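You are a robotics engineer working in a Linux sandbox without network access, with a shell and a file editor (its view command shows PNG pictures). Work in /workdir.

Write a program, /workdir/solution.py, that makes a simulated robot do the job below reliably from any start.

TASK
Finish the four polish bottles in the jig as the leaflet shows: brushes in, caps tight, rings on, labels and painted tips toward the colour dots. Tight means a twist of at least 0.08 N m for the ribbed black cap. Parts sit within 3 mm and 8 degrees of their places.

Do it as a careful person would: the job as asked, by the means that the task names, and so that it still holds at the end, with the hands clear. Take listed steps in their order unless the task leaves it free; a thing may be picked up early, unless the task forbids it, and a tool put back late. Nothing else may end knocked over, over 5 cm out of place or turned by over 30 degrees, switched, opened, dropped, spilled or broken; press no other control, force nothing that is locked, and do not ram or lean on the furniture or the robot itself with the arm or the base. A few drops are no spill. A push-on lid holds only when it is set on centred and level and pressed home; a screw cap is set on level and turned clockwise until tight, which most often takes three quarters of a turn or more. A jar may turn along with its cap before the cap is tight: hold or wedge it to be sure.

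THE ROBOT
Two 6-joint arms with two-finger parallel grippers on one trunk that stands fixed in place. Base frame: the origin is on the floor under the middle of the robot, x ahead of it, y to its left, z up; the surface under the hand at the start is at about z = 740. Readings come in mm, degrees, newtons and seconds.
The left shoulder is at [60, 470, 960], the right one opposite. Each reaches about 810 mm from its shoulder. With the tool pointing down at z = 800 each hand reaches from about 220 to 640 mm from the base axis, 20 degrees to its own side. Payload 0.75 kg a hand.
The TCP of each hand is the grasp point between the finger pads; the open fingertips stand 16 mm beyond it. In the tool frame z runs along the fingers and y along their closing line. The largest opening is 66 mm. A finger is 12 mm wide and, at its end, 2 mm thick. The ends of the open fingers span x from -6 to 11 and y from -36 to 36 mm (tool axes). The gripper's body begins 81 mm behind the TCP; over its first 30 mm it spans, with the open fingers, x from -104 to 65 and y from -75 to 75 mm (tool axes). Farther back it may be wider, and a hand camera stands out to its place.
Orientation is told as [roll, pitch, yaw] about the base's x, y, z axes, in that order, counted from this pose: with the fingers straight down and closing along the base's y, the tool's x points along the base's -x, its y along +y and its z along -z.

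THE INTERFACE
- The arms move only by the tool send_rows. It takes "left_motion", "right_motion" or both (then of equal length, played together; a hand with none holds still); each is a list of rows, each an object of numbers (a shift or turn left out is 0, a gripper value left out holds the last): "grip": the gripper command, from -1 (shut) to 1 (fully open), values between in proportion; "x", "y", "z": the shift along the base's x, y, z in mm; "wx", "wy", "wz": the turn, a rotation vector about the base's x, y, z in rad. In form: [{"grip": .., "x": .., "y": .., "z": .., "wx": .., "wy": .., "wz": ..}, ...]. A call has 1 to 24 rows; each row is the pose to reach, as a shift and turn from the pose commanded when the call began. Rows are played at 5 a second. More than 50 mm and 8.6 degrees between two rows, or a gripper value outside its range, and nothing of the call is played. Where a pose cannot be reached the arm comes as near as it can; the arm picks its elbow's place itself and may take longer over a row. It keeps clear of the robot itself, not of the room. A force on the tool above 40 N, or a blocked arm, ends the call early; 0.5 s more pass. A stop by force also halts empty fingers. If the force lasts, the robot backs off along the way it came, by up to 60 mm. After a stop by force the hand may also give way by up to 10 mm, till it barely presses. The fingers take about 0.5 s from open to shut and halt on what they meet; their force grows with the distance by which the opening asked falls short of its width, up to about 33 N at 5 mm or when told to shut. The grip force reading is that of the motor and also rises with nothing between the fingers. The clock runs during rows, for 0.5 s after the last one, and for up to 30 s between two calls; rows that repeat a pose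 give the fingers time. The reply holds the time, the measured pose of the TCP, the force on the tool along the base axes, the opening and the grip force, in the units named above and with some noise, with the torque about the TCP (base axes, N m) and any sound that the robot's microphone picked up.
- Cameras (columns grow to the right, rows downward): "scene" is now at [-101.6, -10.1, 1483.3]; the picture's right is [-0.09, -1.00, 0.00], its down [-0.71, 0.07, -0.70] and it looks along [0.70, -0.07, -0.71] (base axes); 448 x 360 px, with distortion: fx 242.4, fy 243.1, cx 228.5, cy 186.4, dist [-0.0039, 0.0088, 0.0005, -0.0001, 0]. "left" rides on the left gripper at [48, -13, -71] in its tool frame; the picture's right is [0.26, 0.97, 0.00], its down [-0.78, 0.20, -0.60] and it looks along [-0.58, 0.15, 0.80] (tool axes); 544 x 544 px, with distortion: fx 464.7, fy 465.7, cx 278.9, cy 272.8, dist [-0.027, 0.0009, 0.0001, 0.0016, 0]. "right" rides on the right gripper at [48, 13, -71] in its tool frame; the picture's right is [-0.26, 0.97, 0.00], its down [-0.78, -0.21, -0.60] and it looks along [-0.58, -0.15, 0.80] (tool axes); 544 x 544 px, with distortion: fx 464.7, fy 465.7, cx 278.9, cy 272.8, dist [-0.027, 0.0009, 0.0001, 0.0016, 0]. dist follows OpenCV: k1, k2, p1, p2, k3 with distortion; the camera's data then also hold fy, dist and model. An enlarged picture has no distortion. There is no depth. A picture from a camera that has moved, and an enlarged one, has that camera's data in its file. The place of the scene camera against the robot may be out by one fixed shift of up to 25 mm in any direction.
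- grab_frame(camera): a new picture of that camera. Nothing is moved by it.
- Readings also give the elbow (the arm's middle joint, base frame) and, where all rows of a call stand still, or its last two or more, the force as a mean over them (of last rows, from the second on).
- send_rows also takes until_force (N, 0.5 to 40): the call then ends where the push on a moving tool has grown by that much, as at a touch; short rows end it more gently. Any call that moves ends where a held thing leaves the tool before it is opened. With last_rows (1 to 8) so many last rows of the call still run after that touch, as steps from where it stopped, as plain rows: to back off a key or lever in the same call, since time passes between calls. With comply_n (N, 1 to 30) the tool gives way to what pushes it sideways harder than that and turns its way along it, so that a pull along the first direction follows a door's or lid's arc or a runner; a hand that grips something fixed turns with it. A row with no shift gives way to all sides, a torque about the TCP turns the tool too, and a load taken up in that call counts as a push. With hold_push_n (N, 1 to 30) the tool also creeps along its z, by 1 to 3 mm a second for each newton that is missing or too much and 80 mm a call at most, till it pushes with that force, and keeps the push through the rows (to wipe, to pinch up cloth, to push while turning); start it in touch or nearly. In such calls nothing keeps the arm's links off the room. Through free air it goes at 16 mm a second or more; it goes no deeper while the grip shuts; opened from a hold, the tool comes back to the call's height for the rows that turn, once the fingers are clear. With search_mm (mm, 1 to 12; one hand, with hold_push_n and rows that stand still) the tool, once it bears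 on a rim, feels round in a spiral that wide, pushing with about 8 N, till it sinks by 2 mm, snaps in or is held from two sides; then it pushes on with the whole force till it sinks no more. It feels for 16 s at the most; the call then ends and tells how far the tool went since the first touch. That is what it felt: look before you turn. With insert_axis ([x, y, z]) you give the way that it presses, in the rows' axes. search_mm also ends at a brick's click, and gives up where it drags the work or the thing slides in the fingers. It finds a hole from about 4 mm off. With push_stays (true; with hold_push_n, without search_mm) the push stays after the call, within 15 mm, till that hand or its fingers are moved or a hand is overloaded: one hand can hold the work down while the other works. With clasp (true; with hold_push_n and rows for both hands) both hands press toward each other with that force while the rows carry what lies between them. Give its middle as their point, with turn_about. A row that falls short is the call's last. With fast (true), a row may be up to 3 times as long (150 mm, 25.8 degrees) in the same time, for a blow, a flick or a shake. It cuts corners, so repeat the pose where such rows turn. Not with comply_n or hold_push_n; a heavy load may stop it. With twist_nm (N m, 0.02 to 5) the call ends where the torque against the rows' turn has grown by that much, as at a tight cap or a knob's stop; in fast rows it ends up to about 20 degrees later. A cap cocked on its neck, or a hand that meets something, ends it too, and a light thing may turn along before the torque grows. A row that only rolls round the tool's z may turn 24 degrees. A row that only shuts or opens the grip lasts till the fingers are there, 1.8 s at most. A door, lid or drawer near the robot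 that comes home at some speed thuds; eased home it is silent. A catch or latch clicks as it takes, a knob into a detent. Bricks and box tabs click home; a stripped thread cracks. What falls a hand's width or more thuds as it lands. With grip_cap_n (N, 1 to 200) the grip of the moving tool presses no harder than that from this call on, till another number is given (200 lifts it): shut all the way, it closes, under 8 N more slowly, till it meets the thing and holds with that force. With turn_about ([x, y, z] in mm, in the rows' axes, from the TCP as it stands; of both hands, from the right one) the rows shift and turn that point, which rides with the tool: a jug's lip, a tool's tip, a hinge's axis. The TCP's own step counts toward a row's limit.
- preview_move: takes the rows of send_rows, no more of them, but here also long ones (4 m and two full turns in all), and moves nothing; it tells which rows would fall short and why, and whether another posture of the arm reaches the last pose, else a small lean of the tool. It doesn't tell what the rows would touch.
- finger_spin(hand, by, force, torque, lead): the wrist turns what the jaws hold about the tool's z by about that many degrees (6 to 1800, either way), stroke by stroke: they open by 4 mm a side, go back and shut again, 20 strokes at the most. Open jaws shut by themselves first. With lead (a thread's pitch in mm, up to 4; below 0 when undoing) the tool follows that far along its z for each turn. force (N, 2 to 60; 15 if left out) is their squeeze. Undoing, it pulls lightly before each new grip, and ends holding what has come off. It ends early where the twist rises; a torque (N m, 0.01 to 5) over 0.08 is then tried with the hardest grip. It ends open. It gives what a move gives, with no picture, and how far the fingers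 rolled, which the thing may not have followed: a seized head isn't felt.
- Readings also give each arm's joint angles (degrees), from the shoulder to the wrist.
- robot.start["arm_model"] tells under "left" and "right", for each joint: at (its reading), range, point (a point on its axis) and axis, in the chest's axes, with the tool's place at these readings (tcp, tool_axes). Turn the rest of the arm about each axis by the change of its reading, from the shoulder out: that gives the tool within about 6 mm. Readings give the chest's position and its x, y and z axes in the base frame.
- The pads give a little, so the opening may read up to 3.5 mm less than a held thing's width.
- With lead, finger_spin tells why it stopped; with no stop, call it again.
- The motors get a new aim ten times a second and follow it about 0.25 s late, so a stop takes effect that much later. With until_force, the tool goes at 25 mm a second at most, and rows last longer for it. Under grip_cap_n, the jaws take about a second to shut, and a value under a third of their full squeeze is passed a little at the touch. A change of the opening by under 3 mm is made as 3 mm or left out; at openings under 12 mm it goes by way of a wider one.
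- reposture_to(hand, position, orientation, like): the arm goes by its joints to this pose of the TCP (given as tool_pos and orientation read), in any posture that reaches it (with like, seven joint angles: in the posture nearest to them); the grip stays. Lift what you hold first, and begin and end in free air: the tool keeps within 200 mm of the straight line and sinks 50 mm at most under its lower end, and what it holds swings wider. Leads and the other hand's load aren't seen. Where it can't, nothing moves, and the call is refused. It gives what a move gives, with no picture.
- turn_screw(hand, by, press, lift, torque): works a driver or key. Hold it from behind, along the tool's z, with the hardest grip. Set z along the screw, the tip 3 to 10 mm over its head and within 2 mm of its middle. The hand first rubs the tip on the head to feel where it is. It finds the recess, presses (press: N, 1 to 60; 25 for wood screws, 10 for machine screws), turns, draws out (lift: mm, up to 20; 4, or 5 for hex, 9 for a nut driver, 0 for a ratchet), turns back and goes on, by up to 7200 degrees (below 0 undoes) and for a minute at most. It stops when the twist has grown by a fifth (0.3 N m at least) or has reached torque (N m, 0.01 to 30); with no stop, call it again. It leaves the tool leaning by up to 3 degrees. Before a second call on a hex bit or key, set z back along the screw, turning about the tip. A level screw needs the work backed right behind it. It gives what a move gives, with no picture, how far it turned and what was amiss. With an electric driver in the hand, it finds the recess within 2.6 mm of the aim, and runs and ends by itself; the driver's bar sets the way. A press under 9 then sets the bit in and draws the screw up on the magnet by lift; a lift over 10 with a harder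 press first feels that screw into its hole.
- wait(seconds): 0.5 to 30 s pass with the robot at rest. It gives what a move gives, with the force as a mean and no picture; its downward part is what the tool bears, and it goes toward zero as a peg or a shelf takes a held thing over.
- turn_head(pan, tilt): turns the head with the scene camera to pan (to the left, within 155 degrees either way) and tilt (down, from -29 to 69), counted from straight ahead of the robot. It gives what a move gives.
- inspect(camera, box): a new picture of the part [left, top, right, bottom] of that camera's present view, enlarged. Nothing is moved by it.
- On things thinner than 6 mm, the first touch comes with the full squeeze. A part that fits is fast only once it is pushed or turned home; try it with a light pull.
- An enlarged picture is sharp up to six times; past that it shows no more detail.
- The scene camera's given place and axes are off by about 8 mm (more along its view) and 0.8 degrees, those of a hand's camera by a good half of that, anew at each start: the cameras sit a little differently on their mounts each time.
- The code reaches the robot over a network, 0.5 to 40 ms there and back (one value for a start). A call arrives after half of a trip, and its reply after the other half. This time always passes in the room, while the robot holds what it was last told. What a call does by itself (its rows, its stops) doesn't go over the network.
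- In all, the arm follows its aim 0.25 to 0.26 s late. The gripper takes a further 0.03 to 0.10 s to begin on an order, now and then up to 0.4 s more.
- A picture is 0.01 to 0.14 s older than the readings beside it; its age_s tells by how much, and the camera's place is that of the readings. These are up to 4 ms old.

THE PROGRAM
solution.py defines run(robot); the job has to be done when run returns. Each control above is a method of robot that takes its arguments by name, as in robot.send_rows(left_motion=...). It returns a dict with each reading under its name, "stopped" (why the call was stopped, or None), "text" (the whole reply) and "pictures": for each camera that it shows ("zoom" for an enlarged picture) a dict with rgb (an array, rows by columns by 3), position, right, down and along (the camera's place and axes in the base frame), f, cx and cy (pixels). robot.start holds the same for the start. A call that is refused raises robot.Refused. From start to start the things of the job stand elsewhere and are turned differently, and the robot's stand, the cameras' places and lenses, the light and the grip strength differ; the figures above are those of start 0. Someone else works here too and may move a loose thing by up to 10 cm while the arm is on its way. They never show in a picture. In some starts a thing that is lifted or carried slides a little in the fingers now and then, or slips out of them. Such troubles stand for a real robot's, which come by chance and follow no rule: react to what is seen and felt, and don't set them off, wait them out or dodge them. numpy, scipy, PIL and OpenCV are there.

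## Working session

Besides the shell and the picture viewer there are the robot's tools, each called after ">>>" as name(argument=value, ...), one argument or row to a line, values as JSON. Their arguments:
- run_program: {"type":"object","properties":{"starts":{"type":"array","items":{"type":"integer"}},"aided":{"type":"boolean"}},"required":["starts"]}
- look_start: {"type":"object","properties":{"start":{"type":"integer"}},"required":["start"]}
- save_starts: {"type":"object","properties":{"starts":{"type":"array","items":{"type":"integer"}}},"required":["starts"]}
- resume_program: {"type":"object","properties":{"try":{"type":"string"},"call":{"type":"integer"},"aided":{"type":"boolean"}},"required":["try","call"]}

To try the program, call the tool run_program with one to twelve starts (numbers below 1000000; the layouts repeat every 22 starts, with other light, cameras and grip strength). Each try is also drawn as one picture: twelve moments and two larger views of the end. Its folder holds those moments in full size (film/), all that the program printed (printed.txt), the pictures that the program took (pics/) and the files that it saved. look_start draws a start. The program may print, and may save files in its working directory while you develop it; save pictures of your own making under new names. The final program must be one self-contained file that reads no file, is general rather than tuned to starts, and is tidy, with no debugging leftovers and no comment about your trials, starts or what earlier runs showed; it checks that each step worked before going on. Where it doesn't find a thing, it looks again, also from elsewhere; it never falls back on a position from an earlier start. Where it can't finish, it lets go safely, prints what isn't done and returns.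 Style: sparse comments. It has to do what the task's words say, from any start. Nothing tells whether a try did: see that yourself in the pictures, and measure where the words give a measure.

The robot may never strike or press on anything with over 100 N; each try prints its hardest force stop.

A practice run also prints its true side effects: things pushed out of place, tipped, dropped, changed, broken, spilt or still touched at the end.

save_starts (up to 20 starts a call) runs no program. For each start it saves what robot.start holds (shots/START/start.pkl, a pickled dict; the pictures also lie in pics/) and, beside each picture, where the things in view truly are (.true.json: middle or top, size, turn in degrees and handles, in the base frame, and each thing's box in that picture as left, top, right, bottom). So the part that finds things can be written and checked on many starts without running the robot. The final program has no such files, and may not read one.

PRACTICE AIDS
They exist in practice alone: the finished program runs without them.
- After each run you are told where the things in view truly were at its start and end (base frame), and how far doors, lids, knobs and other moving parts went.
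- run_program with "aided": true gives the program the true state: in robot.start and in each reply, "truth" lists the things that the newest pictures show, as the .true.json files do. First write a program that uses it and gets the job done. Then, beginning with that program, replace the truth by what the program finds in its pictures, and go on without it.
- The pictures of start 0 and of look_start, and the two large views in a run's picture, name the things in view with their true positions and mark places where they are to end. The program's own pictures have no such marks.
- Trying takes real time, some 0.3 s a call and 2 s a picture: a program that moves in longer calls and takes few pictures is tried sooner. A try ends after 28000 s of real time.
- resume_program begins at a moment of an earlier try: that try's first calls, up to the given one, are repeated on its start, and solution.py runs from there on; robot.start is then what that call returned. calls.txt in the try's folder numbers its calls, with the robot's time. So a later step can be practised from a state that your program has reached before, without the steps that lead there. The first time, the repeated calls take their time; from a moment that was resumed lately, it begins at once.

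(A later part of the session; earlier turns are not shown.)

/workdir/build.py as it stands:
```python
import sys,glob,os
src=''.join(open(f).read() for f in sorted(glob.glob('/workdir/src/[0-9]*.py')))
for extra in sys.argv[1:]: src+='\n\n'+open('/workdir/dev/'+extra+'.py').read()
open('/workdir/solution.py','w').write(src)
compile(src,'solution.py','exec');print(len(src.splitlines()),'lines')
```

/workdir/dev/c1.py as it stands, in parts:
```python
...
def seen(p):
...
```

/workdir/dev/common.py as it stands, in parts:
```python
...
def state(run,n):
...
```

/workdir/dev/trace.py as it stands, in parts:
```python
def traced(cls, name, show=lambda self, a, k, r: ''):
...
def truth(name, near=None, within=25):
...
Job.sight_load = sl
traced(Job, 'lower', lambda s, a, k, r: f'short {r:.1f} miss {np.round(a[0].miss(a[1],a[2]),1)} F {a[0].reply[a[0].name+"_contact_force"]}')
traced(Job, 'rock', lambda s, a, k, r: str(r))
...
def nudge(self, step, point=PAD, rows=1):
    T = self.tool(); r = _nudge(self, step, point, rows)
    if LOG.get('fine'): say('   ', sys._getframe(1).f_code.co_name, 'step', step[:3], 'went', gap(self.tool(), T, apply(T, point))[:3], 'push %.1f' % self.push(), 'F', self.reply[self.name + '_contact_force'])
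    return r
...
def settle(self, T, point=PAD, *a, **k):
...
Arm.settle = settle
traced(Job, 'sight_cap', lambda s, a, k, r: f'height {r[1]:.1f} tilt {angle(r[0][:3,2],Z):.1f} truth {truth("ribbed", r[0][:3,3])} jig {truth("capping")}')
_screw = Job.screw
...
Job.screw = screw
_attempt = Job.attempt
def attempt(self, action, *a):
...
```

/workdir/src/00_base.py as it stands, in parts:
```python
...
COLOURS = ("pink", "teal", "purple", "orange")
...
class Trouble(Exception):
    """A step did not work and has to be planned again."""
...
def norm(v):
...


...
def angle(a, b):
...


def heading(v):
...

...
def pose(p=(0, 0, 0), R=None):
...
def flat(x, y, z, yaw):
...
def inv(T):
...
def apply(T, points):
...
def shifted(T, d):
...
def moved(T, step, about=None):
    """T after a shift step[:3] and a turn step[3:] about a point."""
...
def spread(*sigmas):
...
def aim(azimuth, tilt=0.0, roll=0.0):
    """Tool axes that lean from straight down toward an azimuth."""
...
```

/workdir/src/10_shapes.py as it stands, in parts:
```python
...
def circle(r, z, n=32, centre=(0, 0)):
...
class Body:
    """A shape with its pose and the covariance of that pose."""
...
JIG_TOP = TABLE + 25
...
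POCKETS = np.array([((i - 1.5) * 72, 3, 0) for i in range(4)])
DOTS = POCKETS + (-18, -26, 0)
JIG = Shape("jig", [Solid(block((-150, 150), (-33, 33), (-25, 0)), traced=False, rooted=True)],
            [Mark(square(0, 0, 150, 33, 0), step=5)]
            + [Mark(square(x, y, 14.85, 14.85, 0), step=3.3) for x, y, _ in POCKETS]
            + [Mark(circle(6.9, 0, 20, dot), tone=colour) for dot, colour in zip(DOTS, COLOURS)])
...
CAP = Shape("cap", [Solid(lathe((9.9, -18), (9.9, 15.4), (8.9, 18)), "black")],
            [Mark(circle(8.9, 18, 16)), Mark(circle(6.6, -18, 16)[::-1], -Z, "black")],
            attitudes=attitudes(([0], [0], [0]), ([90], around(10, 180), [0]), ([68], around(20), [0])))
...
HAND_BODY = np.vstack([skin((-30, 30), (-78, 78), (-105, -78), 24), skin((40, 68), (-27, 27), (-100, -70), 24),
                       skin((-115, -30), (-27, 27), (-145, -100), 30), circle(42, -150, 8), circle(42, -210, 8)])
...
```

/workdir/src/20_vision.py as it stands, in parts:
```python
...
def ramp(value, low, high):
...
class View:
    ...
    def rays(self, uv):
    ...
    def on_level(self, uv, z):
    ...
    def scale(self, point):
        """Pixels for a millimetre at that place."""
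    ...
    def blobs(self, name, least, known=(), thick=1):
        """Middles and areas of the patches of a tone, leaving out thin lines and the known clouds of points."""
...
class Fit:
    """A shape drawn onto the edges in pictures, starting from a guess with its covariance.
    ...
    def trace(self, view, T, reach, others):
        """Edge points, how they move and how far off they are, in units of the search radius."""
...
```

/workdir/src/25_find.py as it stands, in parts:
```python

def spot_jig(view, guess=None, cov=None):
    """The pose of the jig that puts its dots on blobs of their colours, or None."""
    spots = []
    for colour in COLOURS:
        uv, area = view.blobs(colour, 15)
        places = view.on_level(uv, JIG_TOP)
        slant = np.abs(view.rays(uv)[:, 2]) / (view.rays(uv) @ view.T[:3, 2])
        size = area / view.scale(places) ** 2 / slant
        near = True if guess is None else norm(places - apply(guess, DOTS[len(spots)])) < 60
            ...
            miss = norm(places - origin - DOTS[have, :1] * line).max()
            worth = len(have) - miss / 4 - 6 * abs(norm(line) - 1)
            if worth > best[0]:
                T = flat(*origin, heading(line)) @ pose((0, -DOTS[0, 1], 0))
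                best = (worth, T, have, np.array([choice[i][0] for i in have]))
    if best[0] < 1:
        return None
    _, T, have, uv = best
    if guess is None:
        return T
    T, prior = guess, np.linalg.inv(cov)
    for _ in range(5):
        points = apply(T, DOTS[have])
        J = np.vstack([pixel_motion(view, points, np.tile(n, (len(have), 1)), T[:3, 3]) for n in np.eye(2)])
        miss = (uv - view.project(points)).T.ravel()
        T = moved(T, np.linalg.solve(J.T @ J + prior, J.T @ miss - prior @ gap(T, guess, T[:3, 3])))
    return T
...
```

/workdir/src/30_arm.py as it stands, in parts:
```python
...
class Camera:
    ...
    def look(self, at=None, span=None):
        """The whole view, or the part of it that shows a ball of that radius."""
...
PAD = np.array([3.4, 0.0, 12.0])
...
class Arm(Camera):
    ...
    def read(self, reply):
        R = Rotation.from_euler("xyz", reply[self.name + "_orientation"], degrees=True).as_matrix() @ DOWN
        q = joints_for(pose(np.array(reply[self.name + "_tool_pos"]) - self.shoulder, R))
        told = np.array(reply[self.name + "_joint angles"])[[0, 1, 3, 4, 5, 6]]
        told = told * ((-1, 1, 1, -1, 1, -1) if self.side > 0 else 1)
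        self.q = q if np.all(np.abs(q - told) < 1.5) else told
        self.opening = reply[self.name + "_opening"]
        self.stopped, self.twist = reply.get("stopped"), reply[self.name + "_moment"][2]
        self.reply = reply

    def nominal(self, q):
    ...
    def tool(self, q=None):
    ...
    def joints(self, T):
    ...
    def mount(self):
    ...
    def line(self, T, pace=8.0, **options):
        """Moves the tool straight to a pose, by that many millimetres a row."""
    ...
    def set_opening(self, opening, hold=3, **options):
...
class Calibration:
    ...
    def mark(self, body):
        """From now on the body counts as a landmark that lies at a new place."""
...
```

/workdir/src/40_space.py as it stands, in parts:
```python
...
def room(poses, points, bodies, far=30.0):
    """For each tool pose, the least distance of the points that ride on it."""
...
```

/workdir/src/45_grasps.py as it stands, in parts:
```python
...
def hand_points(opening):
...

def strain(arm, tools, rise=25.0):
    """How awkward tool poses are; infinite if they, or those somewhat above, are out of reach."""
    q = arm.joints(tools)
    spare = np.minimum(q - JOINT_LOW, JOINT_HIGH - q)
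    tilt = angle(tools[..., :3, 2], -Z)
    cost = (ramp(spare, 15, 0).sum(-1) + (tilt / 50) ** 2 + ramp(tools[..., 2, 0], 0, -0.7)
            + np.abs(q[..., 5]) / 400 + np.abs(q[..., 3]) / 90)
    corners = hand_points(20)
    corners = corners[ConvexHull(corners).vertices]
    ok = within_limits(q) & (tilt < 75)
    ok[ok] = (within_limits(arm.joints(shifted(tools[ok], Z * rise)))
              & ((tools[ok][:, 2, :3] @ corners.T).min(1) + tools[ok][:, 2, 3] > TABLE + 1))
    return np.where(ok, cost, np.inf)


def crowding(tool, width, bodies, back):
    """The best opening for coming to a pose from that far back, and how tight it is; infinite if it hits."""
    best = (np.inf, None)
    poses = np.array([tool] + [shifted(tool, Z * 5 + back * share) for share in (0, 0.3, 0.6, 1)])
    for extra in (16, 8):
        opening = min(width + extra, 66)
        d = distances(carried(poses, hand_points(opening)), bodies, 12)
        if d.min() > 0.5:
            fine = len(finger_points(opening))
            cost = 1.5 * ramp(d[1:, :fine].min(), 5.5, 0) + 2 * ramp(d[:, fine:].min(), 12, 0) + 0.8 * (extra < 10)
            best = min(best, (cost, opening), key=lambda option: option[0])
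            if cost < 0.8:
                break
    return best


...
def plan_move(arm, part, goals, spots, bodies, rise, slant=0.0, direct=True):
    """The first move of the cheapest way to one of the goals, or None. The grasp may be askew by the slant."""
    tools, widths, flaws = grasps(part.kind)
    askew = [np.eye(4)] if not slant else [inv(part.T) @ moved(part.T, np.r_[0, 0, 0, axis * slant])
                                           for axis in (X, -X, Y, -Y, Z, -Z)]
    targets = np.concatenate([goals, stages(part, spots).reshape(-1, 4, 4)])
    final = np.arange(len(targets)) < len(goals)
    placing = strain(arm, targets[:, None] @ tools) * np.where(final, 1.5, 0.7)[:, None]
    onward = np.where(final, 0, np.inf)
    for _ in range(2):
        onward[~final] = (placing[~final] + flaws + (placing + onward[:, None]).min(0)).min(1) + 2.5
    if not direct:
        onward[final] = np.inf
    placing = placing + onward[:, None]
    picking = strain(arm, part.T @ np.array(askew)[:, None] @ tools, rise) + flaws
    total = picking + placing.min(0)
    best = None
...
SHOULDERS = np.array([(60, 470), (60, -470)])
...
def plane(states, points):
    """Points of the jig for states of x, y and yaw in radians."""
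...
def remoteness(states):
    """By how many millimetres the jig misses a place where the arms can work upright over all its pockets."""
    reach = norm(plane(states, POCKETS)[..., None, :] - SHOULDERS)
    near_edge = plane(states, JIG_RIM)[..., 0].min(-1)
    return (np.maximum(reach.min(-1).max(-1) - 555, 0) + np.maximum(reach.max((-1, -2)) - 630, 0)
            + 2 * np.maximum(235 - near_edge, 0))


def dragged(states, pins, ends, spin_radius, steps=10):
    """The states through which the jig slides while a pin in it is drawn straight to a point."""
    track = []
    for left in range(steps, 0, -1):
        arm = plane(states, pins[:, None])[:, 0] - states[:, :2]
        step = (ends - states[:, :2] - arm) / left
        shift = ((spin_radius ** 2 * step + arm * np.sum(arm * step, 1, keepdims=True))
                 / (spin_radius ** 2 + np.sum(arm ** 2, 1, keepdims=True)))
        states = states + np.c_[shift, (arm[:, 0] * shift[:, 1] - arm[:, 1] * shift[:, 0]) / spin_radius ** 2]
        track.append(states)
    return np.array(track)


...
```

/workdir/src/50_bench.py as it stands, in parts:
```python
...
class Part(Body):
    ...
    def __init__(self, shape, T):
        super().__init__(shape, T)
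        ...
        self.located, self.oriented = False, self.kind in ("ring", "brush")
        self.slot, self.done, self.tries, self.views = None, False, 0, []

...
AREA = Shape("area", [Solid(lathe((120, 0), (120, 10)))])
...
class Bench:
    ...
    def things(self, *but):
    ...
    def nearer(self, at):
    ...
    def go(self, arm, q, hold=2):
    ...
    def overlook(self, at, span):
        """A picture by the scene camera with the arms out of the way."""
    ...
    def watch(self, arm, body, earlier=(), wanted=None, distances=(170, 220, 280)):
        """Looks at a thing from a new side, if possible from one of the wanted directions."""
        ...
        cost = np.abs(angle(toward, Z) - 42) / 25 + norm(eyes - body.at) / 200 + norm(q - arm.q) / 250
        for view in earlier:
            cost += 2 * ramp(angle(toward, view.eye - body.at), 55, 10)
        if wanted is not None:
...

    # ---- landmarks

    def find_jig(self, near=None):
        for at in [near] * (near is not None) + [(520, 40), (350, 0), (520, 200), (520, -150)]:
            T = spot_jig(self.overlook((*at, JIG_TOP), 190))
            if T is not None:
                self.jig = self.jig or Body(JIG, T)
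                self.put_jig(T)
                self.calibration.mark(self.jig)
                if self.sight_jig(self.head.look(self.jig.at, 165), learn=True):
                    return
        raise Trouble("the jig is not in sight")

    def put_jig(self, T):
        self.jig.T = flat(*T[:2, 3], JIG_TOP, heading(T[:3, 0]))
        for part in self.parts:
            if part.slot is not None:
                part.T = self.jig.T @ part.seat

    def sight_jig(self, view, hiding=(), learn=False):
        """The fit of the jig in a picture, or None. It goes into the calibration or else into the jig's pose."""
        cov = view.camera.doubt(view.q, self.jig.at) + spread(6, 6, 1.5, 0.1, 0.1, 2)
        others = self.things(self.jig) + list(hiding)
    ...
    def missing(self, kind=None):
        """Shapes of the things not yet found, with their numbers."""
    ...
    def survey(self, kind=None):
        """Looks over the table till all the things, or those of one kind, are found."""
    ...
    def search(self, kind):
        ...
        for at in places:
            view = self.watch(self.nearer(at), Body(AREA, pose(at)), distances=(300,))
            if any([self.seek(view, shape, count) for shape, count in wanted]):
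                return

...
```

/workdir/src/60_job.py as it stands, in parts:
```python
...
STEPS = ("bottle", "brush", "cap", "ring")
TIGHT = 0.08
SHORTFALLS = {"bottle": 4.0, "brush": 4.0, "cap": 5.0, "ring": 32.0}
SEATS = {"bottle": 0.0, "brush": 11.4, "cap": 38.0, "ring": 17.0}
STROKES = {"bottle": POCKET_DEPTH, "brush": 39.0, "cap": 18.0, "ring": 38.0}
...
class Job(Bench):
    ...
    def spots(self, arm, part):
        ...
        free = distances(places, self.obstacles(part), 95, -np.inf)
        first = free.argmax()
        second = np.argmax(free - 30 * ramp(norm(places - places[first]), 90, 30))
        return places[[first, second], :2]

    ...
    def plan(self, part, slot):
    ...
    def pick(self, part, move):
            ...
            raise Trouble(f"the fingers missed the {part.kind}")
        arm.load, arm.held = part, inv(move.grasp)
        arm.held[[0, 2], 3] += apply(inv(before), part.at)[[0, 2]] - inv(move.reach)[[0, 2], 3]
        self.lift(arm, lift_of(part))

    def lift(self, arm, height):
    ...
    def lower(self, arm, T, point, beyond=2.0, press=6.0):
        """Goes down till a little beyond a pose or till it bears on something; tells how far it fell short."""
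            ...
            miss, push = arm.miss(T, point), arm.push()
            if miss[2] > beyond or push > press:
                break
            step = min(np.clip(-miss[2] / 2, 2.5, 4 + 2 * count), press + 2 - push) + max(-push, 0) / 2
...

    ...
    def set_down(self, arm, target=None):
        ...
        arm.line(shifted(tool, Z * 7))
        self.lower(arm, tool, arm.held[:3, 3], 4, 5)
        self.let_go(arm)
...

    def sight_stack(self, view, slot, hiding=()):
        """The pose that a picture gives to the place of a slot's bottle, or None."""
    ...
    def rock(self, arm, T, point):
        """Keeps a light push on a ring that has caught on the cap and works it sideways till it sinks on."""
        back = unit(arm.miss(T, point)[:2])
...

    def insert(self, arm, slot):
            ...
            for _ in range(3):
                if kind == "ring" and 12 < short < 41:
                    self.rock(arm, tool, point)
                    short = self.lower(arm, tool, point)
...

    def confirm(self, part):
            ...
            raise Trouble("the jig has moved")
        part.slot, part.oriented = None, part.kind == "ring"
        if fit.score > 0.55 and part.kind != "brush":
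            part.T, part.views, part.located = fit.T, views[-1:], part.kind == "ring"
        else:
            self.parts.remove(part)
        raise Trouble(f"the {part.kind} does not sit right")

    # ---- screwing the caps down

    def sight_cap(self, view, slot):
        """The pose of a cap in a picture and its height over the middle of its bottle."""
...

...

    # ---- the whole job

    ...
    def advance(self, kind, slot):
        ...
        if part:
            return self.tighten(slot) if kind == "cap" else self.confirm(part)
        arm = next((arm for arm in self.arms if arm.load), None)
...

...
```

View /workdir/m1.png

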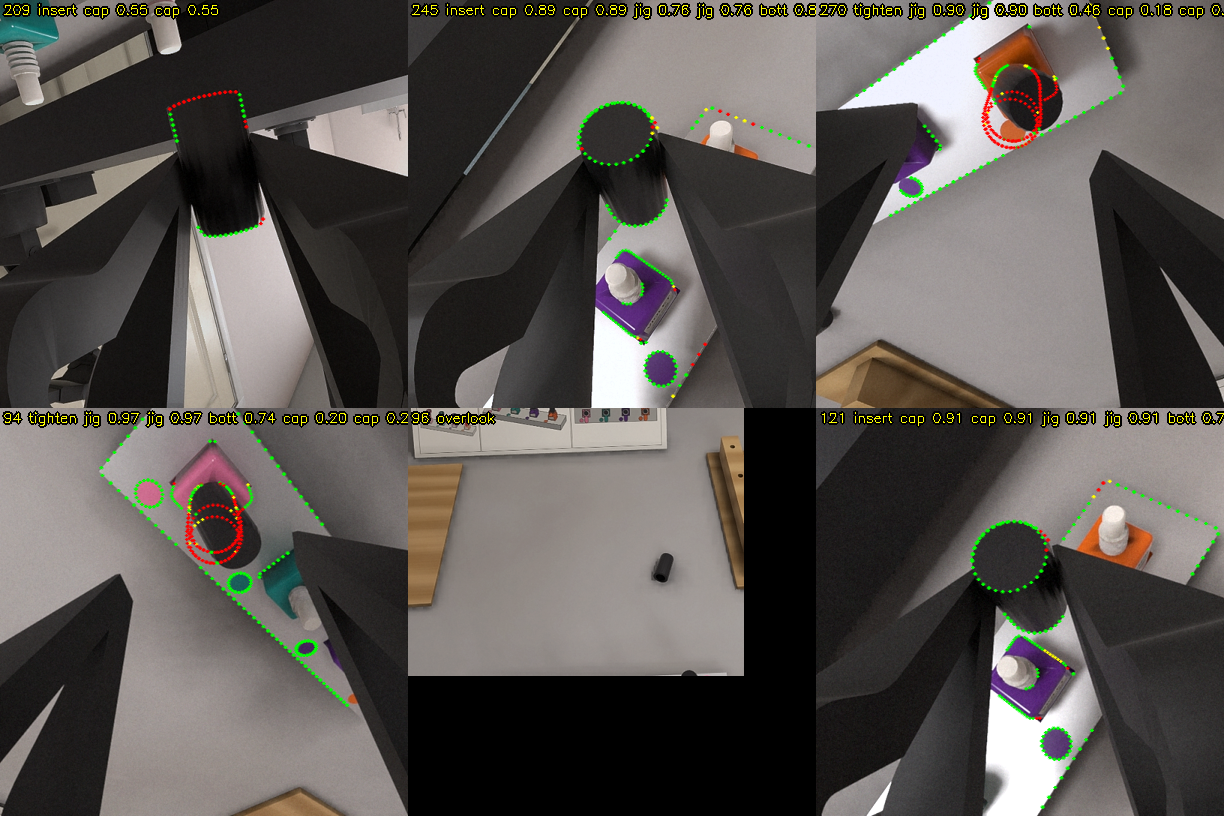

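```bash
cd /workdir; cat > dev/ed.py <<'EOF'
def sub(f,a,b,n=1):
    f='/workdir/'+f; s=open(f).read(); assert s.count(a)==n,(f,a,s.count(a)); open(f,'w').write(s.replace(a,b))
def span(f,a,z,b):
    f='/workdir/'+f; s=open(f).read(); i=s.index(a); j=s.index(z,i+1) if z else len(s); open(f,'w').write(s[:i]+b+s[j:])
FIND,ARM,SPACE,GRASPS,BENCH,JOB=['src/%s.py'%n for n in ('25_find','30_arm','40_space','45_grasps','50_bench','60_job')]
EOF
python3 - <<'EOF'
exec(open('/workdir/dev/ed.py').read())
span(FIND,'def spot_jig','    if guess is None:','''def spot_jig(view, guess=None, cov=None, filled=()):
    """The pose of the jig that puts its dots, or the bottles in filled pockets, on blobs of their colours; or None."""
    spots = []
    for slot, colour in enumerate(COLOURS):
        uv, area = view.blobs(colour, 15)
        anchor, least, most = (POCKETS[slot] + Z * 12, 250, 2000) if slot in filled else (DOTS[slot], 60, 300)
        places = view.on_level(uv, JIG_TOP + anchor[2])
        slant = np.abs(view.rays(uv)[:, 2]) / (view.rays(uv) @ view.T[:3, 2])
        size = area / view.scale(places) ** 2 / slant
        near = True if guess is None else norm(places - apply(guess, anchor)) < 60
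        keep = (size > least) & (size < most) & near
        spots.append([None] + [(slot, pixel, place @ (1, 1j, 0), anchor @ (1, 1j, 0))
                               for pixel, place in zip(uv[keep], places[keep])][:6])
    best = (1, None)
    for choice in itertools.product(*spots):
        if choice.count(None) < 2:
            have, uv, places, anchors = map(np.array, zip(*filter(None, choice)))
            spin, origin = np.linalg.lstsq(np.c_[anchors, np.ones(len(have))], places, rcond=None)[0]
            miss = np.abs(places - origin - spin * anchors).max()
            worth = len(have) - miss / (8 if filled else 4) - 6 * abs(abs(spin) - 1)
            if worth > best[0]:
                best = (worth, flat(origin.real, origin.imag, JIG_TOP, np.angle(spin, deg=True)), have, uv)
    if best[1] is None:
        return None
    _, T, have, uv = best
''')
span(BENCH,'    def find_jig','    def put_jig','''    def find_jig(self, near=None):
        """Looks for the jig with the scene camera and, failing that, with the hands' cameras."""
        places = [near] * (near is not None) + [(520, 40), (350, 0), (520, 200), (520, -150)]
        last = self.jig.T if self.jig else None
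        filled = [part.slot for part in self.parts if part.kind == "bottle" and part.slot is not None]
        for count, at in enumerate(places + [(260, 0), (260, -150), (260, 150), (420, 0)] * bool(self.jig)):
            at = np.r_[at, JIG_TOP]
            view = self.overlook(at, 190) if count < len(places) else self.scan(at)
            for T in [spot_jig(view)] + [last, spot_jig(view, filled=filled)] * bool(filled):
                if T is not None:
                    self.jig = self.jig or Body(JIG, T)
                    self.put_jig(T)
                    self.calibration.mark(self.jig)
                    if self.sight_jig(self.head.look(self.jig.at, 165) if count < len(places) else view, learn=True):
                        return
            if last is not None:
                self.put_jig(last)
        raise Trouble("the jig is not in sight")

''')
sub(BENCH,'''    # ---- landmarks
''','''    def scan(self, at):
        return self.watch(self.nearer(at), Body(AREA, pose(at)), distances=(300,))

    # ---- landmarks
''')
sub(BENCH,'''            view = self.watch(self.nearer(at), Body(AREA, pose(at)), distances=(300,))
''','''            view = self.scan(at)
''')
sub(BENCH,'''        for view in earlier:
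            cost +=''','''        cost += 0.3 * self.random.random(len(cost))
        for view in earlier:
            cost +=''')
sub(BENCH,'self.slot, self.done, self.tries, self.views = None, False, 0, []','self.slot, self.done, self.tries, self.grasped, self.views = None, False, 0, 0, []')

sub(GRASPS,'''def strain(arm''','''def hull(points):
    return points[ConvexHull(points).vertices]


def hemmed(tools, costs, bodies):
    """The costs of tool poses, raised where the back of the hand comes near something."""
    ok = np.isfinite(costs)
    spare = room(tools[ok], HAND_BODY[::3], bodies, 20)
    costs[ok] += np.where(spare < 6, np.inf, 2 * ramp(spare, 20, 6))
    return costs


def strain(arm''')
sub(GRASPS,'''    corners = hand_points(20)
    corners = corners[ConvexHull(corners).vertices]
''','''    corners = hull(hand_points(20))
''')
sub(GRASPS,'''    placing = strain(arm, targets[:, None] @ tools) * np.where(final, 1.5, 0.7)[:, None]
''','''    poses = targets[:, None] @ tools
    placing = hemmed(poses, strain(arm, poses) * np.where(final, 1.5, 0.7)[:, None], bodies)
    placing[final] += blindness(arm, poses[final])
''')
sub(GRASPS,'''def crowding(''','''def blindness(arm, tools):
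    """How badly the hand's camera looks down on what the fingers hold."""
    slant = angle(tools[..., :3, :3] @ (arm.mount()[:3, 3] - PAD), Z)
    return np.where(slant > 62, np.inf, 2 * ramp(slant, 42, 62))


def crowding(''')
span(GRASPS,'    reach = norm(plane(states, POCKETS)','def dragged','''    pockets = plane(states, POCKETS)
    reach = norm(pockets[..., None, :] - SHOULDERS)
    return (np.maximum(reach.min(-1).max(-1) - 555, 0) + np.maximum(reach.max((-1, -2)) - 645, 0)
            + np.maximum(305 - pockets[..., 0].min(-1), 0))


''')

sub(JOB,'''        first = free.argmax()
''','''        free += 40 * (part.grasped > 2) * self.random.random(len(free))
        first = free.argmax()
''')
sub(JOB,'''        arm.load, arm.held = part, inv(move.grasp)
''','''        arm.load, arm.held = part, inv(move.grasp)
        part.grasped += 1
''')
sub(JOB,'''            if miss[2] > beyond or push > press:
''','''            if miss[2] > beyond or push > press or (push > 2 and arm.force[2] > 14):
''')
sub(ARM,'''        self.stopped, self.twist = reply.get("stopped"), reply[self.name + "_moment"][2]
        self.reply = reply
''','''        self.force, self.twist = reply[self.name + "_contact_force"], reply[self.name + "_moment"][2]
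        self.stopped = reply.get("stopped")
''')
sub('dev/trace.py','a[0].reply[a[0].name+"_contact_force"]','a[0].force')
sub('dev/trace.py',"self.reply[self.name + '_contact_force']",'self.force')
sub(JOB,'self.lower(arm, tool, arm.held[:3, 3], 4, 5)','self.lower(arm, tool, arm.held[:3, 3], 3, 4)')
sub(JOB,'''                if kind == "ring" and 12 < short < 41:
''','''                if SNAGS[kind][0] < short < SNAGS[kind][1]:
''')
sub(JOB,'''SHORTFALLS = {"bottle": 4.0, "brush": 4.0, "cap": 5.0, "ring": 32.0}
''','''SHORTFALLS = {"bottle": 4.0, "brush": 4.0, "cap": 9.0, "ring": 32.0}
SNAGS = {"bottle": (0, 0), "brush": (0, 0), "cap": (3, 10), "ring": (12, 41)}
''')
sub(JOB,'Keeps a light push on a ring that has caught on the cap and works it sideways till it sinks on.','Keeps a light push on a part that has snagged and works it sideways till it sinks on.')
sub(JOB,'''        if fit.score > 0.55 and part.kind != "brush":
            part.T, part.views, part.located = fit.T, views[-1:], part.kind == "ring"
        else:
            self.parts.remove(part)
        raise Trouble(f"the {part.kind} does not sit right")
''','''        if fit.score < 0.55 or part.kind == "brush":
            self.doubt(part)
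        part.slot, part.T, part.views = None, fit.T, views[-1:]
        part.located = part.oriented = part.kind == "ring"
        raise Trouble(f"the {part.kind} does not sit right")

    def doubt(self, part):
        """Looks elsewhere for a part that does not show in its place. If it is not found, it gets another check."""
        self.parts.remove(part)
        self.lost, part.tries = part.at[:2], part.tries + 1
        self.survey(part.kind)
        if self.missing(part.kind) and part.tries < 3:
            self.parts.append(part)
        raise Trouble(f"the {part.kind} does not show in its place")
''')
sub(JOB,'''        part.slot, part.oriented = None, part.kind == "ring"
''','')
span(JOB,'    def sight_cap','    # ---- the whole job','''    def sight_cap(self, view, cap):
        """The place of a cap's bottle in a picture and the height of the cap over it; the cap may be cocked."""
        base = self.sight_stack(view, cap.slot)
        if base is None:
            raise Trouble("the jig has moved")
        guesses = [pose(base[:3, 3] + Z * height) for height in (31, 38)]
        guesses += [moved(pose(base[:3, 3] + Z * 41), np.r_[0, 0, 0, lean], base[:3, 3] + Z * 24) for lean in circle(11, 0, 8)]
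        fits = [Fit([view], CAP, T, spread(0.7, 0.7, 3, 3, 3, 1), self.things(cap), 3) for T in guesses]
        fit = max(fits, key=lambda fit: fit.score - angle(fit.T[:3, 2], Z) / 200)
        if fit.score < 0.45:
            self.doubt(cap)
        return base[:3, 3], fit.T[2, 3] - base[2, 3]

    def grip_cap(self, arm, at, roll):
        """Rolls the open fingers back and shuts them on the cap."""
        arm.set_opening(36, 2)
        arm.roll(roll - arm.q[5])
        arm.nudge(np.r_[(at - apply(arm.tool(), Z * 8)) * 0.7, 0, 0, 0])
        arm.set_opening(0, 3)
        if abs(arm.opening - 19) > 3:
            raise Trouble("the fingers missed the cap")

    def stroke(self, arm, idle):
        """Turns the cap till the wrist's range ends or the twist stays up; tells by how much it has risen."""
        rises = []
        while arm.q[5] < (160 if rises else 140):
            if not arm.roll(6 if rises else 16, sink=0 if rises else 0.15):
                raise Trouble(f"the {arm.name} arm was stopped: {arm.stopped}")
            rises.append(arm.twist - np.median(idle))
            if np.mean(rises) < 1.3 * TIGHT:
                rises, idle[:] = [], idle + [arm.twist]
            if len(rises) == 6:
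                return np.mean(rises[1:])
        return 0.0

    def screw(self, arm, at):
        """Straightens the cap with two pinches and turns it till the fingers slide on it; tells the twist."""
        idle, twists = [], [0.0]
        for _ in range(5):
            arm.roll(6)
            idle.append(arm.twist)
        for roll in (20, -70):
            self.grip_cap(arm, at, roll)
        for _ in range(7):
            self.grip_cap(arm, at, -158)
            twists.append(self.stroke(arm, idle))
            if max(twists) > 2 * TIGHT or np.count_nonzero(twists) == 3:
                break
        arm.set_opening(36, 2)
        return max(twists)

    def tighten(self, cap):
        arm = self.nearer(cap.at)
        axes = aim(heading(cap.at - arm.shoulder), 0, 30 * cap.tries)
        arm.set_opening(50, 1)
        self.go(arm, arm.joints(pose(cap.at + Z * 58, axes)))
        at = self.sight_cap(arm.look(), cap)[0] + Z * 41
        arm.settle(pose(at + Z * 38, axes), Z * 8, within=1.0)
        if not arm.line(pose(at + Z * 8, axes), 6, free=False):
            raise Trouble("the hand met something")
        twist = self.screw(arm, at)
        self.lift(arm, 50)
        height = self.sight_cap(self.watch(arm, cap), cap)[1]
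        if twist < 1.3 * TIGHT or height > 34:
            raise Trouble("the cap is not tight")
        cap.done, cap.seat = True, shifted(cap.seat, -Z * THREAD)
        self.put_jig(self.jig.T)

''')
sub(JOB,'return self.tighten(slot) if','return self.tighten(part) if')
sub(JOB,'TIGHT = 0.08\n','TIGHT = 0.08\nTHREAD = 8.0\n')
sub('dev/trace.py','''f'height {r[1]:.1f} tilt {angle(r[0][:3,2],Z):.1f} truth {truth("ribbed", r[0][:3,3])} jig''','''f'height {r[1]:.1f} truth {truth("ribbed", r[0]+Z*35)} jig''')
sub('dev/trace.py','''_attempt = Job''','''traced(Job, 'stroke', lambda s, a, k, r: f'{r:.2f} q5 {a[0].q[5]:.0f}' if r else None)
_attempt = Job''')
EOF
ls runs/032_start1/state* | head -30 | tr '\n' ' '; cat > dev/f1.py <<'EOF'
exec(open('/workdir/dev/common.py').read())
B=state('032_start1',472)
for p in B.parts: p.grasped=0
for part in [p for p in B.parts if p.kind=='cap']:
  for slot in range(4):
    t=time.time();m=B.plan(part,slot)
    print(part.at,slot,m.arm.name,m.final,'%.1f'%m.cost,m.target[:3,3],m.target[2,2].round(1),angle((m.target@m.grasp)[:3,2],-Z).round(),'%.1fs'%(time.time()-t))
EOF
python3 dev/f1.py
```

```text
runs/032_start1/state_1010.pkl runs/032_start1/state_1030.pkl runs/032_start1/state_1050.pkl runs/032_start1/state_1073.pkl runs/032_start1/state_1093.pkl runs/032_start1/state_1114.pkl runs/032_start1/state_1135.pkl runs/032_start1/state_1155.pkl runs/032_start1/state_1176.pkl runs/032_start1/state_1197.pkl runs/032_start1/state_1217.pkl runs/032_start1/state_1237.pkl runs/032_start1/state_124.pkl runs/032_start1/state_1257.pkl runs/032_start1/state_1278.pkl runs/032_start1/state_1300.pkl runs/032_start1/state_1320.pkl runs/032_start1/state_1340.pkl runs/032_start1/state_1360.pkl runs/032_start1/state_1381.pkl runs/032_start1/state_1401.pkl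 runs/032_start1/state_1421.pkl runs/032_start1/state_1443.pkl runs/032_start1/state_1464.pkl runs/032_start1/state_1484.pkl runs/032_start1/state_1504.pkl runs/032_start1/state_1525.pkl runs/032_start1/state_1545.pkl runs/032_start1/state_1565.pkl runs/032_start1/state_1585.pkl [ 494.62 -298.34  757.63] 0 right False 7.4 [ 320.  -265.   749.9] 0.0 0.0 0.4s
[ 494.62 -298.34  757.63] 1 right False 7.7 [ 320.  -265.   749.9] 0.0 0.0 0.3s
[ 494.62 -298.34  757.63] 2 right False 8.2 [ 320. -265.  758.] 1.0 54.0 0.3s
[ 494.62 -298.34  757.63] 3 right False 9.4 [ 320. -265.  758.] 1.0 54.0 0.3s
[ 424.86 -163.13  749.66] 0 right False 8.0 [ 320.  -265.   749.9] 0.0 0.0 0.5s
[ 424.86 -163.13  749.66] 1 right False 8.3 [ 320.  -265.   749.9] 0.0 0.0 0.5s
[ 424.86 -163.13  749.66] 2 right False 9.9 [ 320.  -265.   749.9] 0.0 0.0 0.5s
[ 424.86 -163.13  749.66] 3 right False 11.1 [ 320.  -265.   749.9] 0.0 0.0 0.5s
[ 393.89 -389.64  749.9 ] 0 right False 7.3 [ 320.  -265.   749.9] 0.0 0.0 0.4s
[ 393.89 -389.64  749.9 ] 1 right False 7.7 [ 320.  -265.   749.9] 0.0 0.0 0.4s
[ 393.89 -389.64  749.9 ] 2 right False 7.8 [ 320.  -265.   749.9] 0.0 0.0 0.3s
[ 393.89 -389.64  749.9 ] 3 right False 8.0 [ 320.  -265.   749.9] 0.0 0.0 0.3s
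[ 490.86 -156.55  749.95] 0 right False 7.4 [ 320.  -265.   749.9] 0.0 0.0 0.5s
[ 490.86 -156.55  749.95] 1 right False 7.8 [ 320.  -265.   749.9] 0.0 0.0 0.5s
[ 490.86 -156.55  749.95] 2 right False 9.5 [ 320.  -265.   749.9] 0.0 0.0 0.5s
[ 490.86 -156.55  749.95] 3 right False 10.6 [ 320.  -265.   749.9] 0.0 0.0 0.5s
```

```bash
cd /workdir; python3 build.py log trace; cat > sm <<'EOF'
#!/bin/bash
# sm N [start]: short summary of a run
n=${1:-$(ls /workdir/runs | sort -n | tail -1 | cut -d_ -f1)}
for d in /workdir/runs/${n}_start${2:-*}; do echo "## $(basename $d) picks $(grep -c '] pick' $d/log.txt) pulls $(grep -c '] pull' $d/log.txt) rocks $(grep -c 'rock True' $d/log.txt)/$(grep -c '] rock' $d/log.txt) twists $(grep '] screw' $d/log.txt | awk '{printf "%s/%s ",$5,$7}') heights $(grep '] sight_cap' $d/log.txt | awk '{printf "%s ",$6}')"
grep -E "TROUBLE|stopped|text|FAILED|CRASH|END|Error|missing \[\(" $d/log.txt | tr -s ' ' | cut -c1-${W:-150} | awk '{k=$0; sub(/^\[[^]]*\]/,"",k); if(seen[k]++<2) print}' | head -${N:-14}; done
EOF
chmod +x sm
```

```text
2320 lines
```

>>> run_program(
  starts=[1,13,18,3],
  aided=true,
)

```text
start 1: the program ran to its end; ended at 2007 s after 1323 calls; force stops 0; side effects: none; picture: runs/033_start1/film.png
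truly, at the start (base frame, mm): capping jig middle [538.0, 131.0, 752.0], turned 13.0 degrees; square pink bottle middle [609.0, 272.0, 772.0], turned -90.0 degrees; pink swatch ring middle [542.0, 348.0, 753.0], turned -90.0 degrees; square teal bottle middle [477.0, 272.0, 772.0], turned -90.0 degrees; bottle brush middle [543.0, -209.0, 778.0], turned -90.0 degrees; teal swatch ring middle [686.0, 369.0, 753.0], turned 0.0 degrees; square purple bottle middle [669.0, 243.0, 772.0], turned -24.0 degrees; bottle brush middle [609.0, -209.0, 778.0], turned -90.0 degrees; purple swatch ring middle [476.0, 348.0, 753.0], turned -90.0 degrees; square orange bottle middle [543.0, 272.0, 772.0], turned -90.0 degrees; bottle brush middle [675.0, -209.0, 778.0], turned -90.0 degrees; orange swatch ring middle [608.0, 348.0, 753.0], turned -90.0 degrees; ribbed black cap middle [496.0, -156.0, 754.0], turned 46.0 degrees; ribbed black cap middle [427.0, -161.0, 750.0], turned 153.0 degrees; ribbed black cap middle [459.0, -339.0, 750.0], turned -56.0 degrees; ribbed black cap middle [498.0, -295.0, 758.0], turned 150.0 degrees
truly, at the end (base frame, mm): capping jig middle [348.0, -9.0, 752.0], turned 78.0 degrees; square pink bottle middle [323.0, -114.0, 773.0], turned 78.0 degrees; pink swatch ring middle [334.0, -116.0, 790.0], turned 78.0 degrees; square teal bottle middle [338.0, -43.0, 773.0], turned 78.0 degrees; teal swatch ring middle [349.0, -45.0, 790.0], turned 78.0 degrees; square purple bottle middle [353.0, 27.0, 773.0], turned 78.0 degrees; purple swatch ring middle [364.0, 25.0, 790.0], turned 78.0 degrees; square orange bottle middle [369.0, 97.0, 773.0], turned 78.0 degrees; orange swatch ring middle [380.0, 94.0, 790.0], turned 78.0 degrees; ribbed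 black cap middle [369.0, 97.0, 803.0], turned -55.0 degrees; ribbed black cap middle [353.0, 27.0, 803.0], turned 18.0 degrees; ribbed black cap middle [323.0, -114.0, 803.0], turned -143.0 degrees; ribbed black cap middle [338.0, -43.0, 803.0], turned -51.0 degrees; black powder jar middle [446.0, -490.0, 761.0], turned -90.0 degrees; purple powder jar middle [446.0, -555.0, 761.0], turned -90.0 degrees; yellow powder jar middle [511.0, -490.0, 761.0], turned -90.0 degrees
All four bottles are finished.

start 13: the program ran to its end; ended at 2694 s after 1696 calls; force stops 4, the hardest at 47 N; side effects: none; picture: runs/033_start13/film.png
truly, at the start (base frame, mm): capping jig middle [524.0, 127.0, 752.0], turned -9.0 degrees; square pink bottle middle [584.0, 202.0, 754.0], turned 125.0 degrees; pink swatch ring middle [542.0, 348.0, 753.0], turned -90.0 degrees; square teal bottle middle [538.0, 288.0, 772.0], turned 167.0 degrees; bottle brush middle [543.0, -209.0, 778.0], turned -90.0 degrees; teal swatch ring middle [717.0, 377.0, 751.0], turned 170.0 degrees; square purple bottle middle [682.0, 202.0, 754.0], turned -84.0 degrees; bottle brush middle [609.0, -209.0, 778.0], turned -90.0 degrees; purple swatch ring middle [645.0, 363.0, 753.0], turned -40.0 degrees; square orange bottle middle [499.0, 219.0, 768.0], turned 140.0 degrees; bottle brush middle [675.0, -209.0, 778.0], turned -90.0 degrees; orange swatch ring middle [569.0, 396.0, 750.0], turned -89.0 degrees; ribbed black cap middle [477.0, -79.0, 750.0], turned 69.0 degrees; ribbed black cap middle [523.0, -243.0, 758.0], turned 173.0 degrees; ribbed black cap middle [509.0, -295.0, 758.0], turned 45.0 degrees; ribbed black cap middle [675.0, -281.0, 766.0], turned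 -90.0 degrees
truly, at the end (base frame, mm): capping jig middle [322.0, 17.0, 752.0], turned 81.0 degrees; square pink bottle middle [304.0, -89.0, 773.0], turned 82.0 degrees; pink swatch ring middle [315.0, -91.0, 790.0], turned 81.0 degrees; square teal bottle middle [314.0, -18.0, 773.0], turned 82.0 degrees; teal swatch ring middle [325.0, -19.0, 790.0], turned 82.0 degrees; square purple bottle middle [325.0, 52.0, 773.0], turned 81.0 degrees; purple swatch ring middle [335.0, 51.0, 790.0], turned 82.0 degrees; square orange bottle middle [336.0, 124.0, 773.0], turned 82.0 degrees; bottle brush middle [326.0, 88.0, 769.0], turned 60.0 degrees; orange swatch ring middle [571.0, 396.0, 745.0], turned -83.0 degrees; ribbed black cap middle [314.0, -18.0, 803.0], turned 141.0 degrees; ribbed black cap middle [325.0, 52.0, 803.0], turned -100.0 degrees; ribbed black cap middle [304.0, -89.0, 803.0], turned 8.0 degrees; ribbed black cap middle [711.0, -258.0, 766.0], turned -94.0 degrees; black powder jar middle [446.0, -490.0, 761.0], turned -90.0 degrees; purple powder jar middle [446.0, -555.0, 761.0], turned -90.0 degrees
Not done (the cap does not go in): brush of the orange place, cap of the orange place, ring of the orange place.

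start 18: the program ran to its end; ended at 1797 s after 1165 calls; force stops 0; side effects: none; picture: runs/033_start18/film.png
truly, at the start (base frame, mm): capping jig middle [593.0, 189.0, 752.0], turned 2.0 degrees; square pink bottle middle [630.0, 441.0, 768.0], turned 135.0 degrees; bottle brush middle [527.0, -159.0, 778.0], turned -90.0 degrees; pink swatch ring middle [551.0, 429.0, 750.0], turned 93.0 degrees; square teal bottle middle [608.0, 334.0, 772.0], turned -121.0 degrees; bottle brush middle [593.0, -159.0, 778.0], turned -90.0 degrees; teal swatch ring middle [659.0, 356.0, 753.0], turned 3.0 degrees; square purple bottle middle [734.0, 281.0, 772.0], turned -21.0 degrees; bottle brush middle [659.0, -159.0, 778.0], turned -90.0 degrees; purple swatch ring middle [530.0, 382.0, 753.0], turned -87.0 degrees; square orange bottle middle [625.0, 277.0, 772.0], turned 97.0 degrees; bottle brush middle [725.0, -159.0, 778.0], turned -90.0 degrees; orange swatch ring middle [530.0, 329.0, 753.0], turned -65.0 degrees; ribbed black cap middle [518.0, -121.0, 757.0], turned 118.0 degrees; ribbed black cap middle [564.0, -251.0, 758.0], turned 156.0 degrees; ribbed black cap middle [465.0, -244.0, 750.0], turned -159.0 degrees
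truly, at the end (base frame, mm): capping jig middle [295.0, -1.0, 752.0], turned 84.0 degrees; square pink bottle middle [281.0, -108.0, 773.0], turned 84.0 degrees; pink swatch ring middle [292.0, -108.0, 790.0], turned 85.0 degrees; square teal bottle middle [288.0, -36.0, 773.0], turned 84.0 degrees; teal swatch ring middle [299.0, -36.0, 790.0], turned 85.0 degrees; square purple bottle middle [295.0, 36.0, 773.0], turned 84.0 degrees; purple swatch ring middle [305.0, 35.0, 790.0], turned 84.0 degrees; square orange bottle middle [302.0, 107.0, 773.0], turned 84.0 degrees; bottle brush middle [302.0, 107.0, 785.0], turned -20.0 degrees; orange swatch ring middle [530.0, 329.0, 753.0], turned -65.0 degrees; ribbed black cap middle [636.0, 1.0, 750.0], turned -130.0 degrees; ribbed black cap middle [288.0, -36.0, 803.0], turned -49.0 degrees; ribbed black cap middle [281.0, -108.0, 803.0], turned 85.0 degrees; ribbed black cap middle [295.0, 36.0, 803.0], turned -34.0 degrees; black powder jar middle [496.0, -440.0, 761.0], turned -90.0 degrees; purple powder jar middle [496.0, -505.0, 761.0], turned -90.0 degrees
Not done (no way to grasp the cap): cap of the orange place, ring of the orange place.

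start 3: the program ran to its end; ended at 2102 s after 1390 calls; force stops 0; side effects: none; picture: runs/033_start3/film.png
truly, at the start (base frame, mm): capping jig middle [566.0, 30.0, 752.0], turned -90.0 degrees; square pink bottle middle [526.0, 223.0, 769.0], turned -46.0 degrees; bottle brush middle [477.0, -209.0, 778.0], turned -90.0 degrees; pink swatch ring middle [551.0, 301.0, 753.0], turned -105.0 degrees; square teal bottle middle [476.0, 293.0, 772.0], turned 149.0 degrees; bottle brush middle [543.0, -209.0, 778.0], turned -90.0 degrees; teal swatch ring middle [674.0, 348.0, 753.0], turned -90.0 degrees; square purple bottle middle [630.0, 297.0, 772.0], turned -136.0 degrees; bottle brush middle [609.0, -209.0, 778.0], turned -90.0 degrees; purple swatch ring middle [477.0, 364.0, 753.0], turned -95.0 degrees; square orange bottle middle [648.0, 203.0, 754.0], turned -142.0 degrees; bottle brush middle [675.0, -209.0, 778.0], turned -90.0 degrees; orange swatch ring middle [575.0, 400.0, 747.0], turned -176.0 degrees; ribbed black cap middle [544.0, -291.0, 758.0], turned -129.0 degrees; ribbed black cap middle [398.0, -200.0, 750.0], turned -2.0 degrees; ribbed black cap middle [483.0, -264.0, 758.0], turned 65.0 degrees
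truly, at the end (base frame, mm): capping jig middle [340.0, -8.0, 752.0], turned -81.0 degrees; pink swatch ring middle [314.0, 98.0, 790.0], turned -81.0 degrees; square teal bottle middle [337.0, 28.0, 773.0], turned -81.0 degrees; teal swatch ring middle [327.0, 27.0, 790.0], turned -81.0 degrees; square purple bottle middle [349.0, -43.0, 773.0], turned -81.0 degrees; purple swatch ring middle [338.0, -43.0, 790.0], turned -81.0 degrees; square orange bottle middle [359.0, -114.0, 773.0], turned -81.0 degrees; orange swatch ring middle [349.0, -116.0, 790.0], turned -79.0 degrees; ribbed black cap middle [349.0, -43.0, 803.0], turned -52.0 degrees; ribbed black cap middle [325.0, 99.0, 803.0], turned 167.0 degrees; ribbed black cap middle [337.0, 28.0, 803.0], turned -37.0 degrees; ribbed black cap middle [359.0, -114.0, 803.0], turned 99.0 degrees; black powder jar middle [446.0, -490.0, 761.0], turned -90.0 degrees; purple powder jar middle [446.0, -555.0, 761.0], turned -90.0 degrees; yellow powder jar middle [511.0, -490.0, 761.0], turned -90.0 degrees; beige powder jar middle [511.0, -555.0, 761.0], turned -90.0 degrees
All four bottles are finished.
```

```bash
cd /workdir; ./sm
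```

```text
## 033_start1 picks 20 pulls 4 rocks 4/12 twists 0.17/105 0.20/105 0.22/106 0.29/106  heights 38.2 31.2 38.1 31.8 38.6 31.7 38.1 31.0 
[408 707s v74] sight_load FAILED
[626 1002s v87] sight_jig right FAILED
[626 1002s v87] sight_stack FAILED
[626 1002s v87] TROUBLE advance ['cap', 1] the jig has moved
[631 1012s v90] sight_jig right FAILED
[631 1012s v90] sight_stack FAILED
[631 1012s v90] TROUBLE advance ['cap', 1] the jig has moved
[862 1340s v109] TROUBLE advance ['cap', 3] the jig has moved
[1323 2007s v138] END real 855 cpu 47
## 033_start13 picks 21 pulls 4 rocks 5/9 twists 0.17/106 0.18/107 0.18/105  heights 38.4 30.6 38.5 31.1 37.8 31.3 
[484 844s v86] sight_load FAILED
[494 857s v87] sight_load FAILED
[506 874s v87] TROUBLE advance ['brush', 3] the brush does not go in
[554 939s v92] TROUBLE advance ['brush', 3] the brush does not go in
[694 1144s v112] TROUBLE advance ['brush', 3] the brush does not show in its place
[701 1156s v116] TROUBLE advance ['brush', 3] the brush is not where it was seen
[714 1177s v124] TROUBLE advance ['brush', 3] the brush is not where it was seen
[790 1305s v169] TROUBLE advance ['cap', 0] the cap is not where it was seen
[810 1344s v176] stopped: stopped in row 6 (right hand): the force on the tool passed its limit at 47 N (the readings are from after the stop); the co
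[810 1344s v176] TROUBLE advance ['cap', 0] the hand met something
[997 1596s v188] TROUBLE advance ['cap', 2] the cap is not where it was seen
[1005 1612s v191] TROUBLE advance ['cap', 2] the cap has moved
[1024 1650s v198] stopped: stopped in row 6 (right hand): the force on the tool passed its limit at 40 N (the readings are from after the stop); the c
[1024 1650s v198] TROUBLE advance ['cap', 0] the hand met something
## 033_start18 picks 16 pulls 5 rocks 2/3 twists 0.28/106 0.26/106 0.28/106  heights 38.5 31.2 38.1 32.1 38.1 31.1 
[37 70s v20] survey missing [('bottle', 'teal', 1), ('ring', 'teal', 1)]
[51 98s v21] stopped: stopped in row 4 (left hand): the arm was blocked (hand on something outside); the commanded pose is now the measured one
[195 331s v59] survey missing [('bottle', 'teal', 1), ('ring', 'teal', 1)]
[201 340s v62] search missing [('ring', 'teal', 1)]
[424 720s v95] sight_load FAILED
[464 785s v100] sight_load FAILED
[503 854s v105] sight_jig right FAILED
[503 854s v105] sight_stack FAILED
[503 854s v105] TROUBLE advance ['cap', 0] the jig has moved
[644 1038s v113] TROUBLE advance ['cap', 1] the cap has moved
[838 1306s v125] TROUBLE advance ['cap', 3] the cap is not where it was seen
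[845 1319s v129] TROUBLE advance ['cap', 3] the cap is not where it was seen
[854 1323s v137] survey missing [('ring', 'teal', 1)]
[1011 1536s v145] TROUBLE advance ['cap', 3] no way to grasp the cap
## 033_start3 picks 20 pulls 2 rocks 4/9 twists 0.21/115 0.19/106 0.18/106 0.10/129 0.18/24  heights 37.9 31.0 37.0 31.8 38.3 30.7 38.4 31.1 30.8 31.0 31.5 
[293 548s v58] sight_load FAILED
[414 743s v73] sight_load FAILED
[1099 1650s v101] TROUBLE advance ['cap', 3] the cap is not tight
[1130 1691s v104] stopped: stopped in row 2 (right hand): the held thing left the tool; the commanded pose is now the measured one
[1130 1691s v104] TROUBLE advance ['cap', 3] the right arm was stopped: stopped in row 2 (right hand): the held thing left the tool; the commanded pos
[1357 2054s v131] TROUBLE advance ['ring', 3] the ring does not sit right
[1390 2102s v136] END real 882 cpu 49
```

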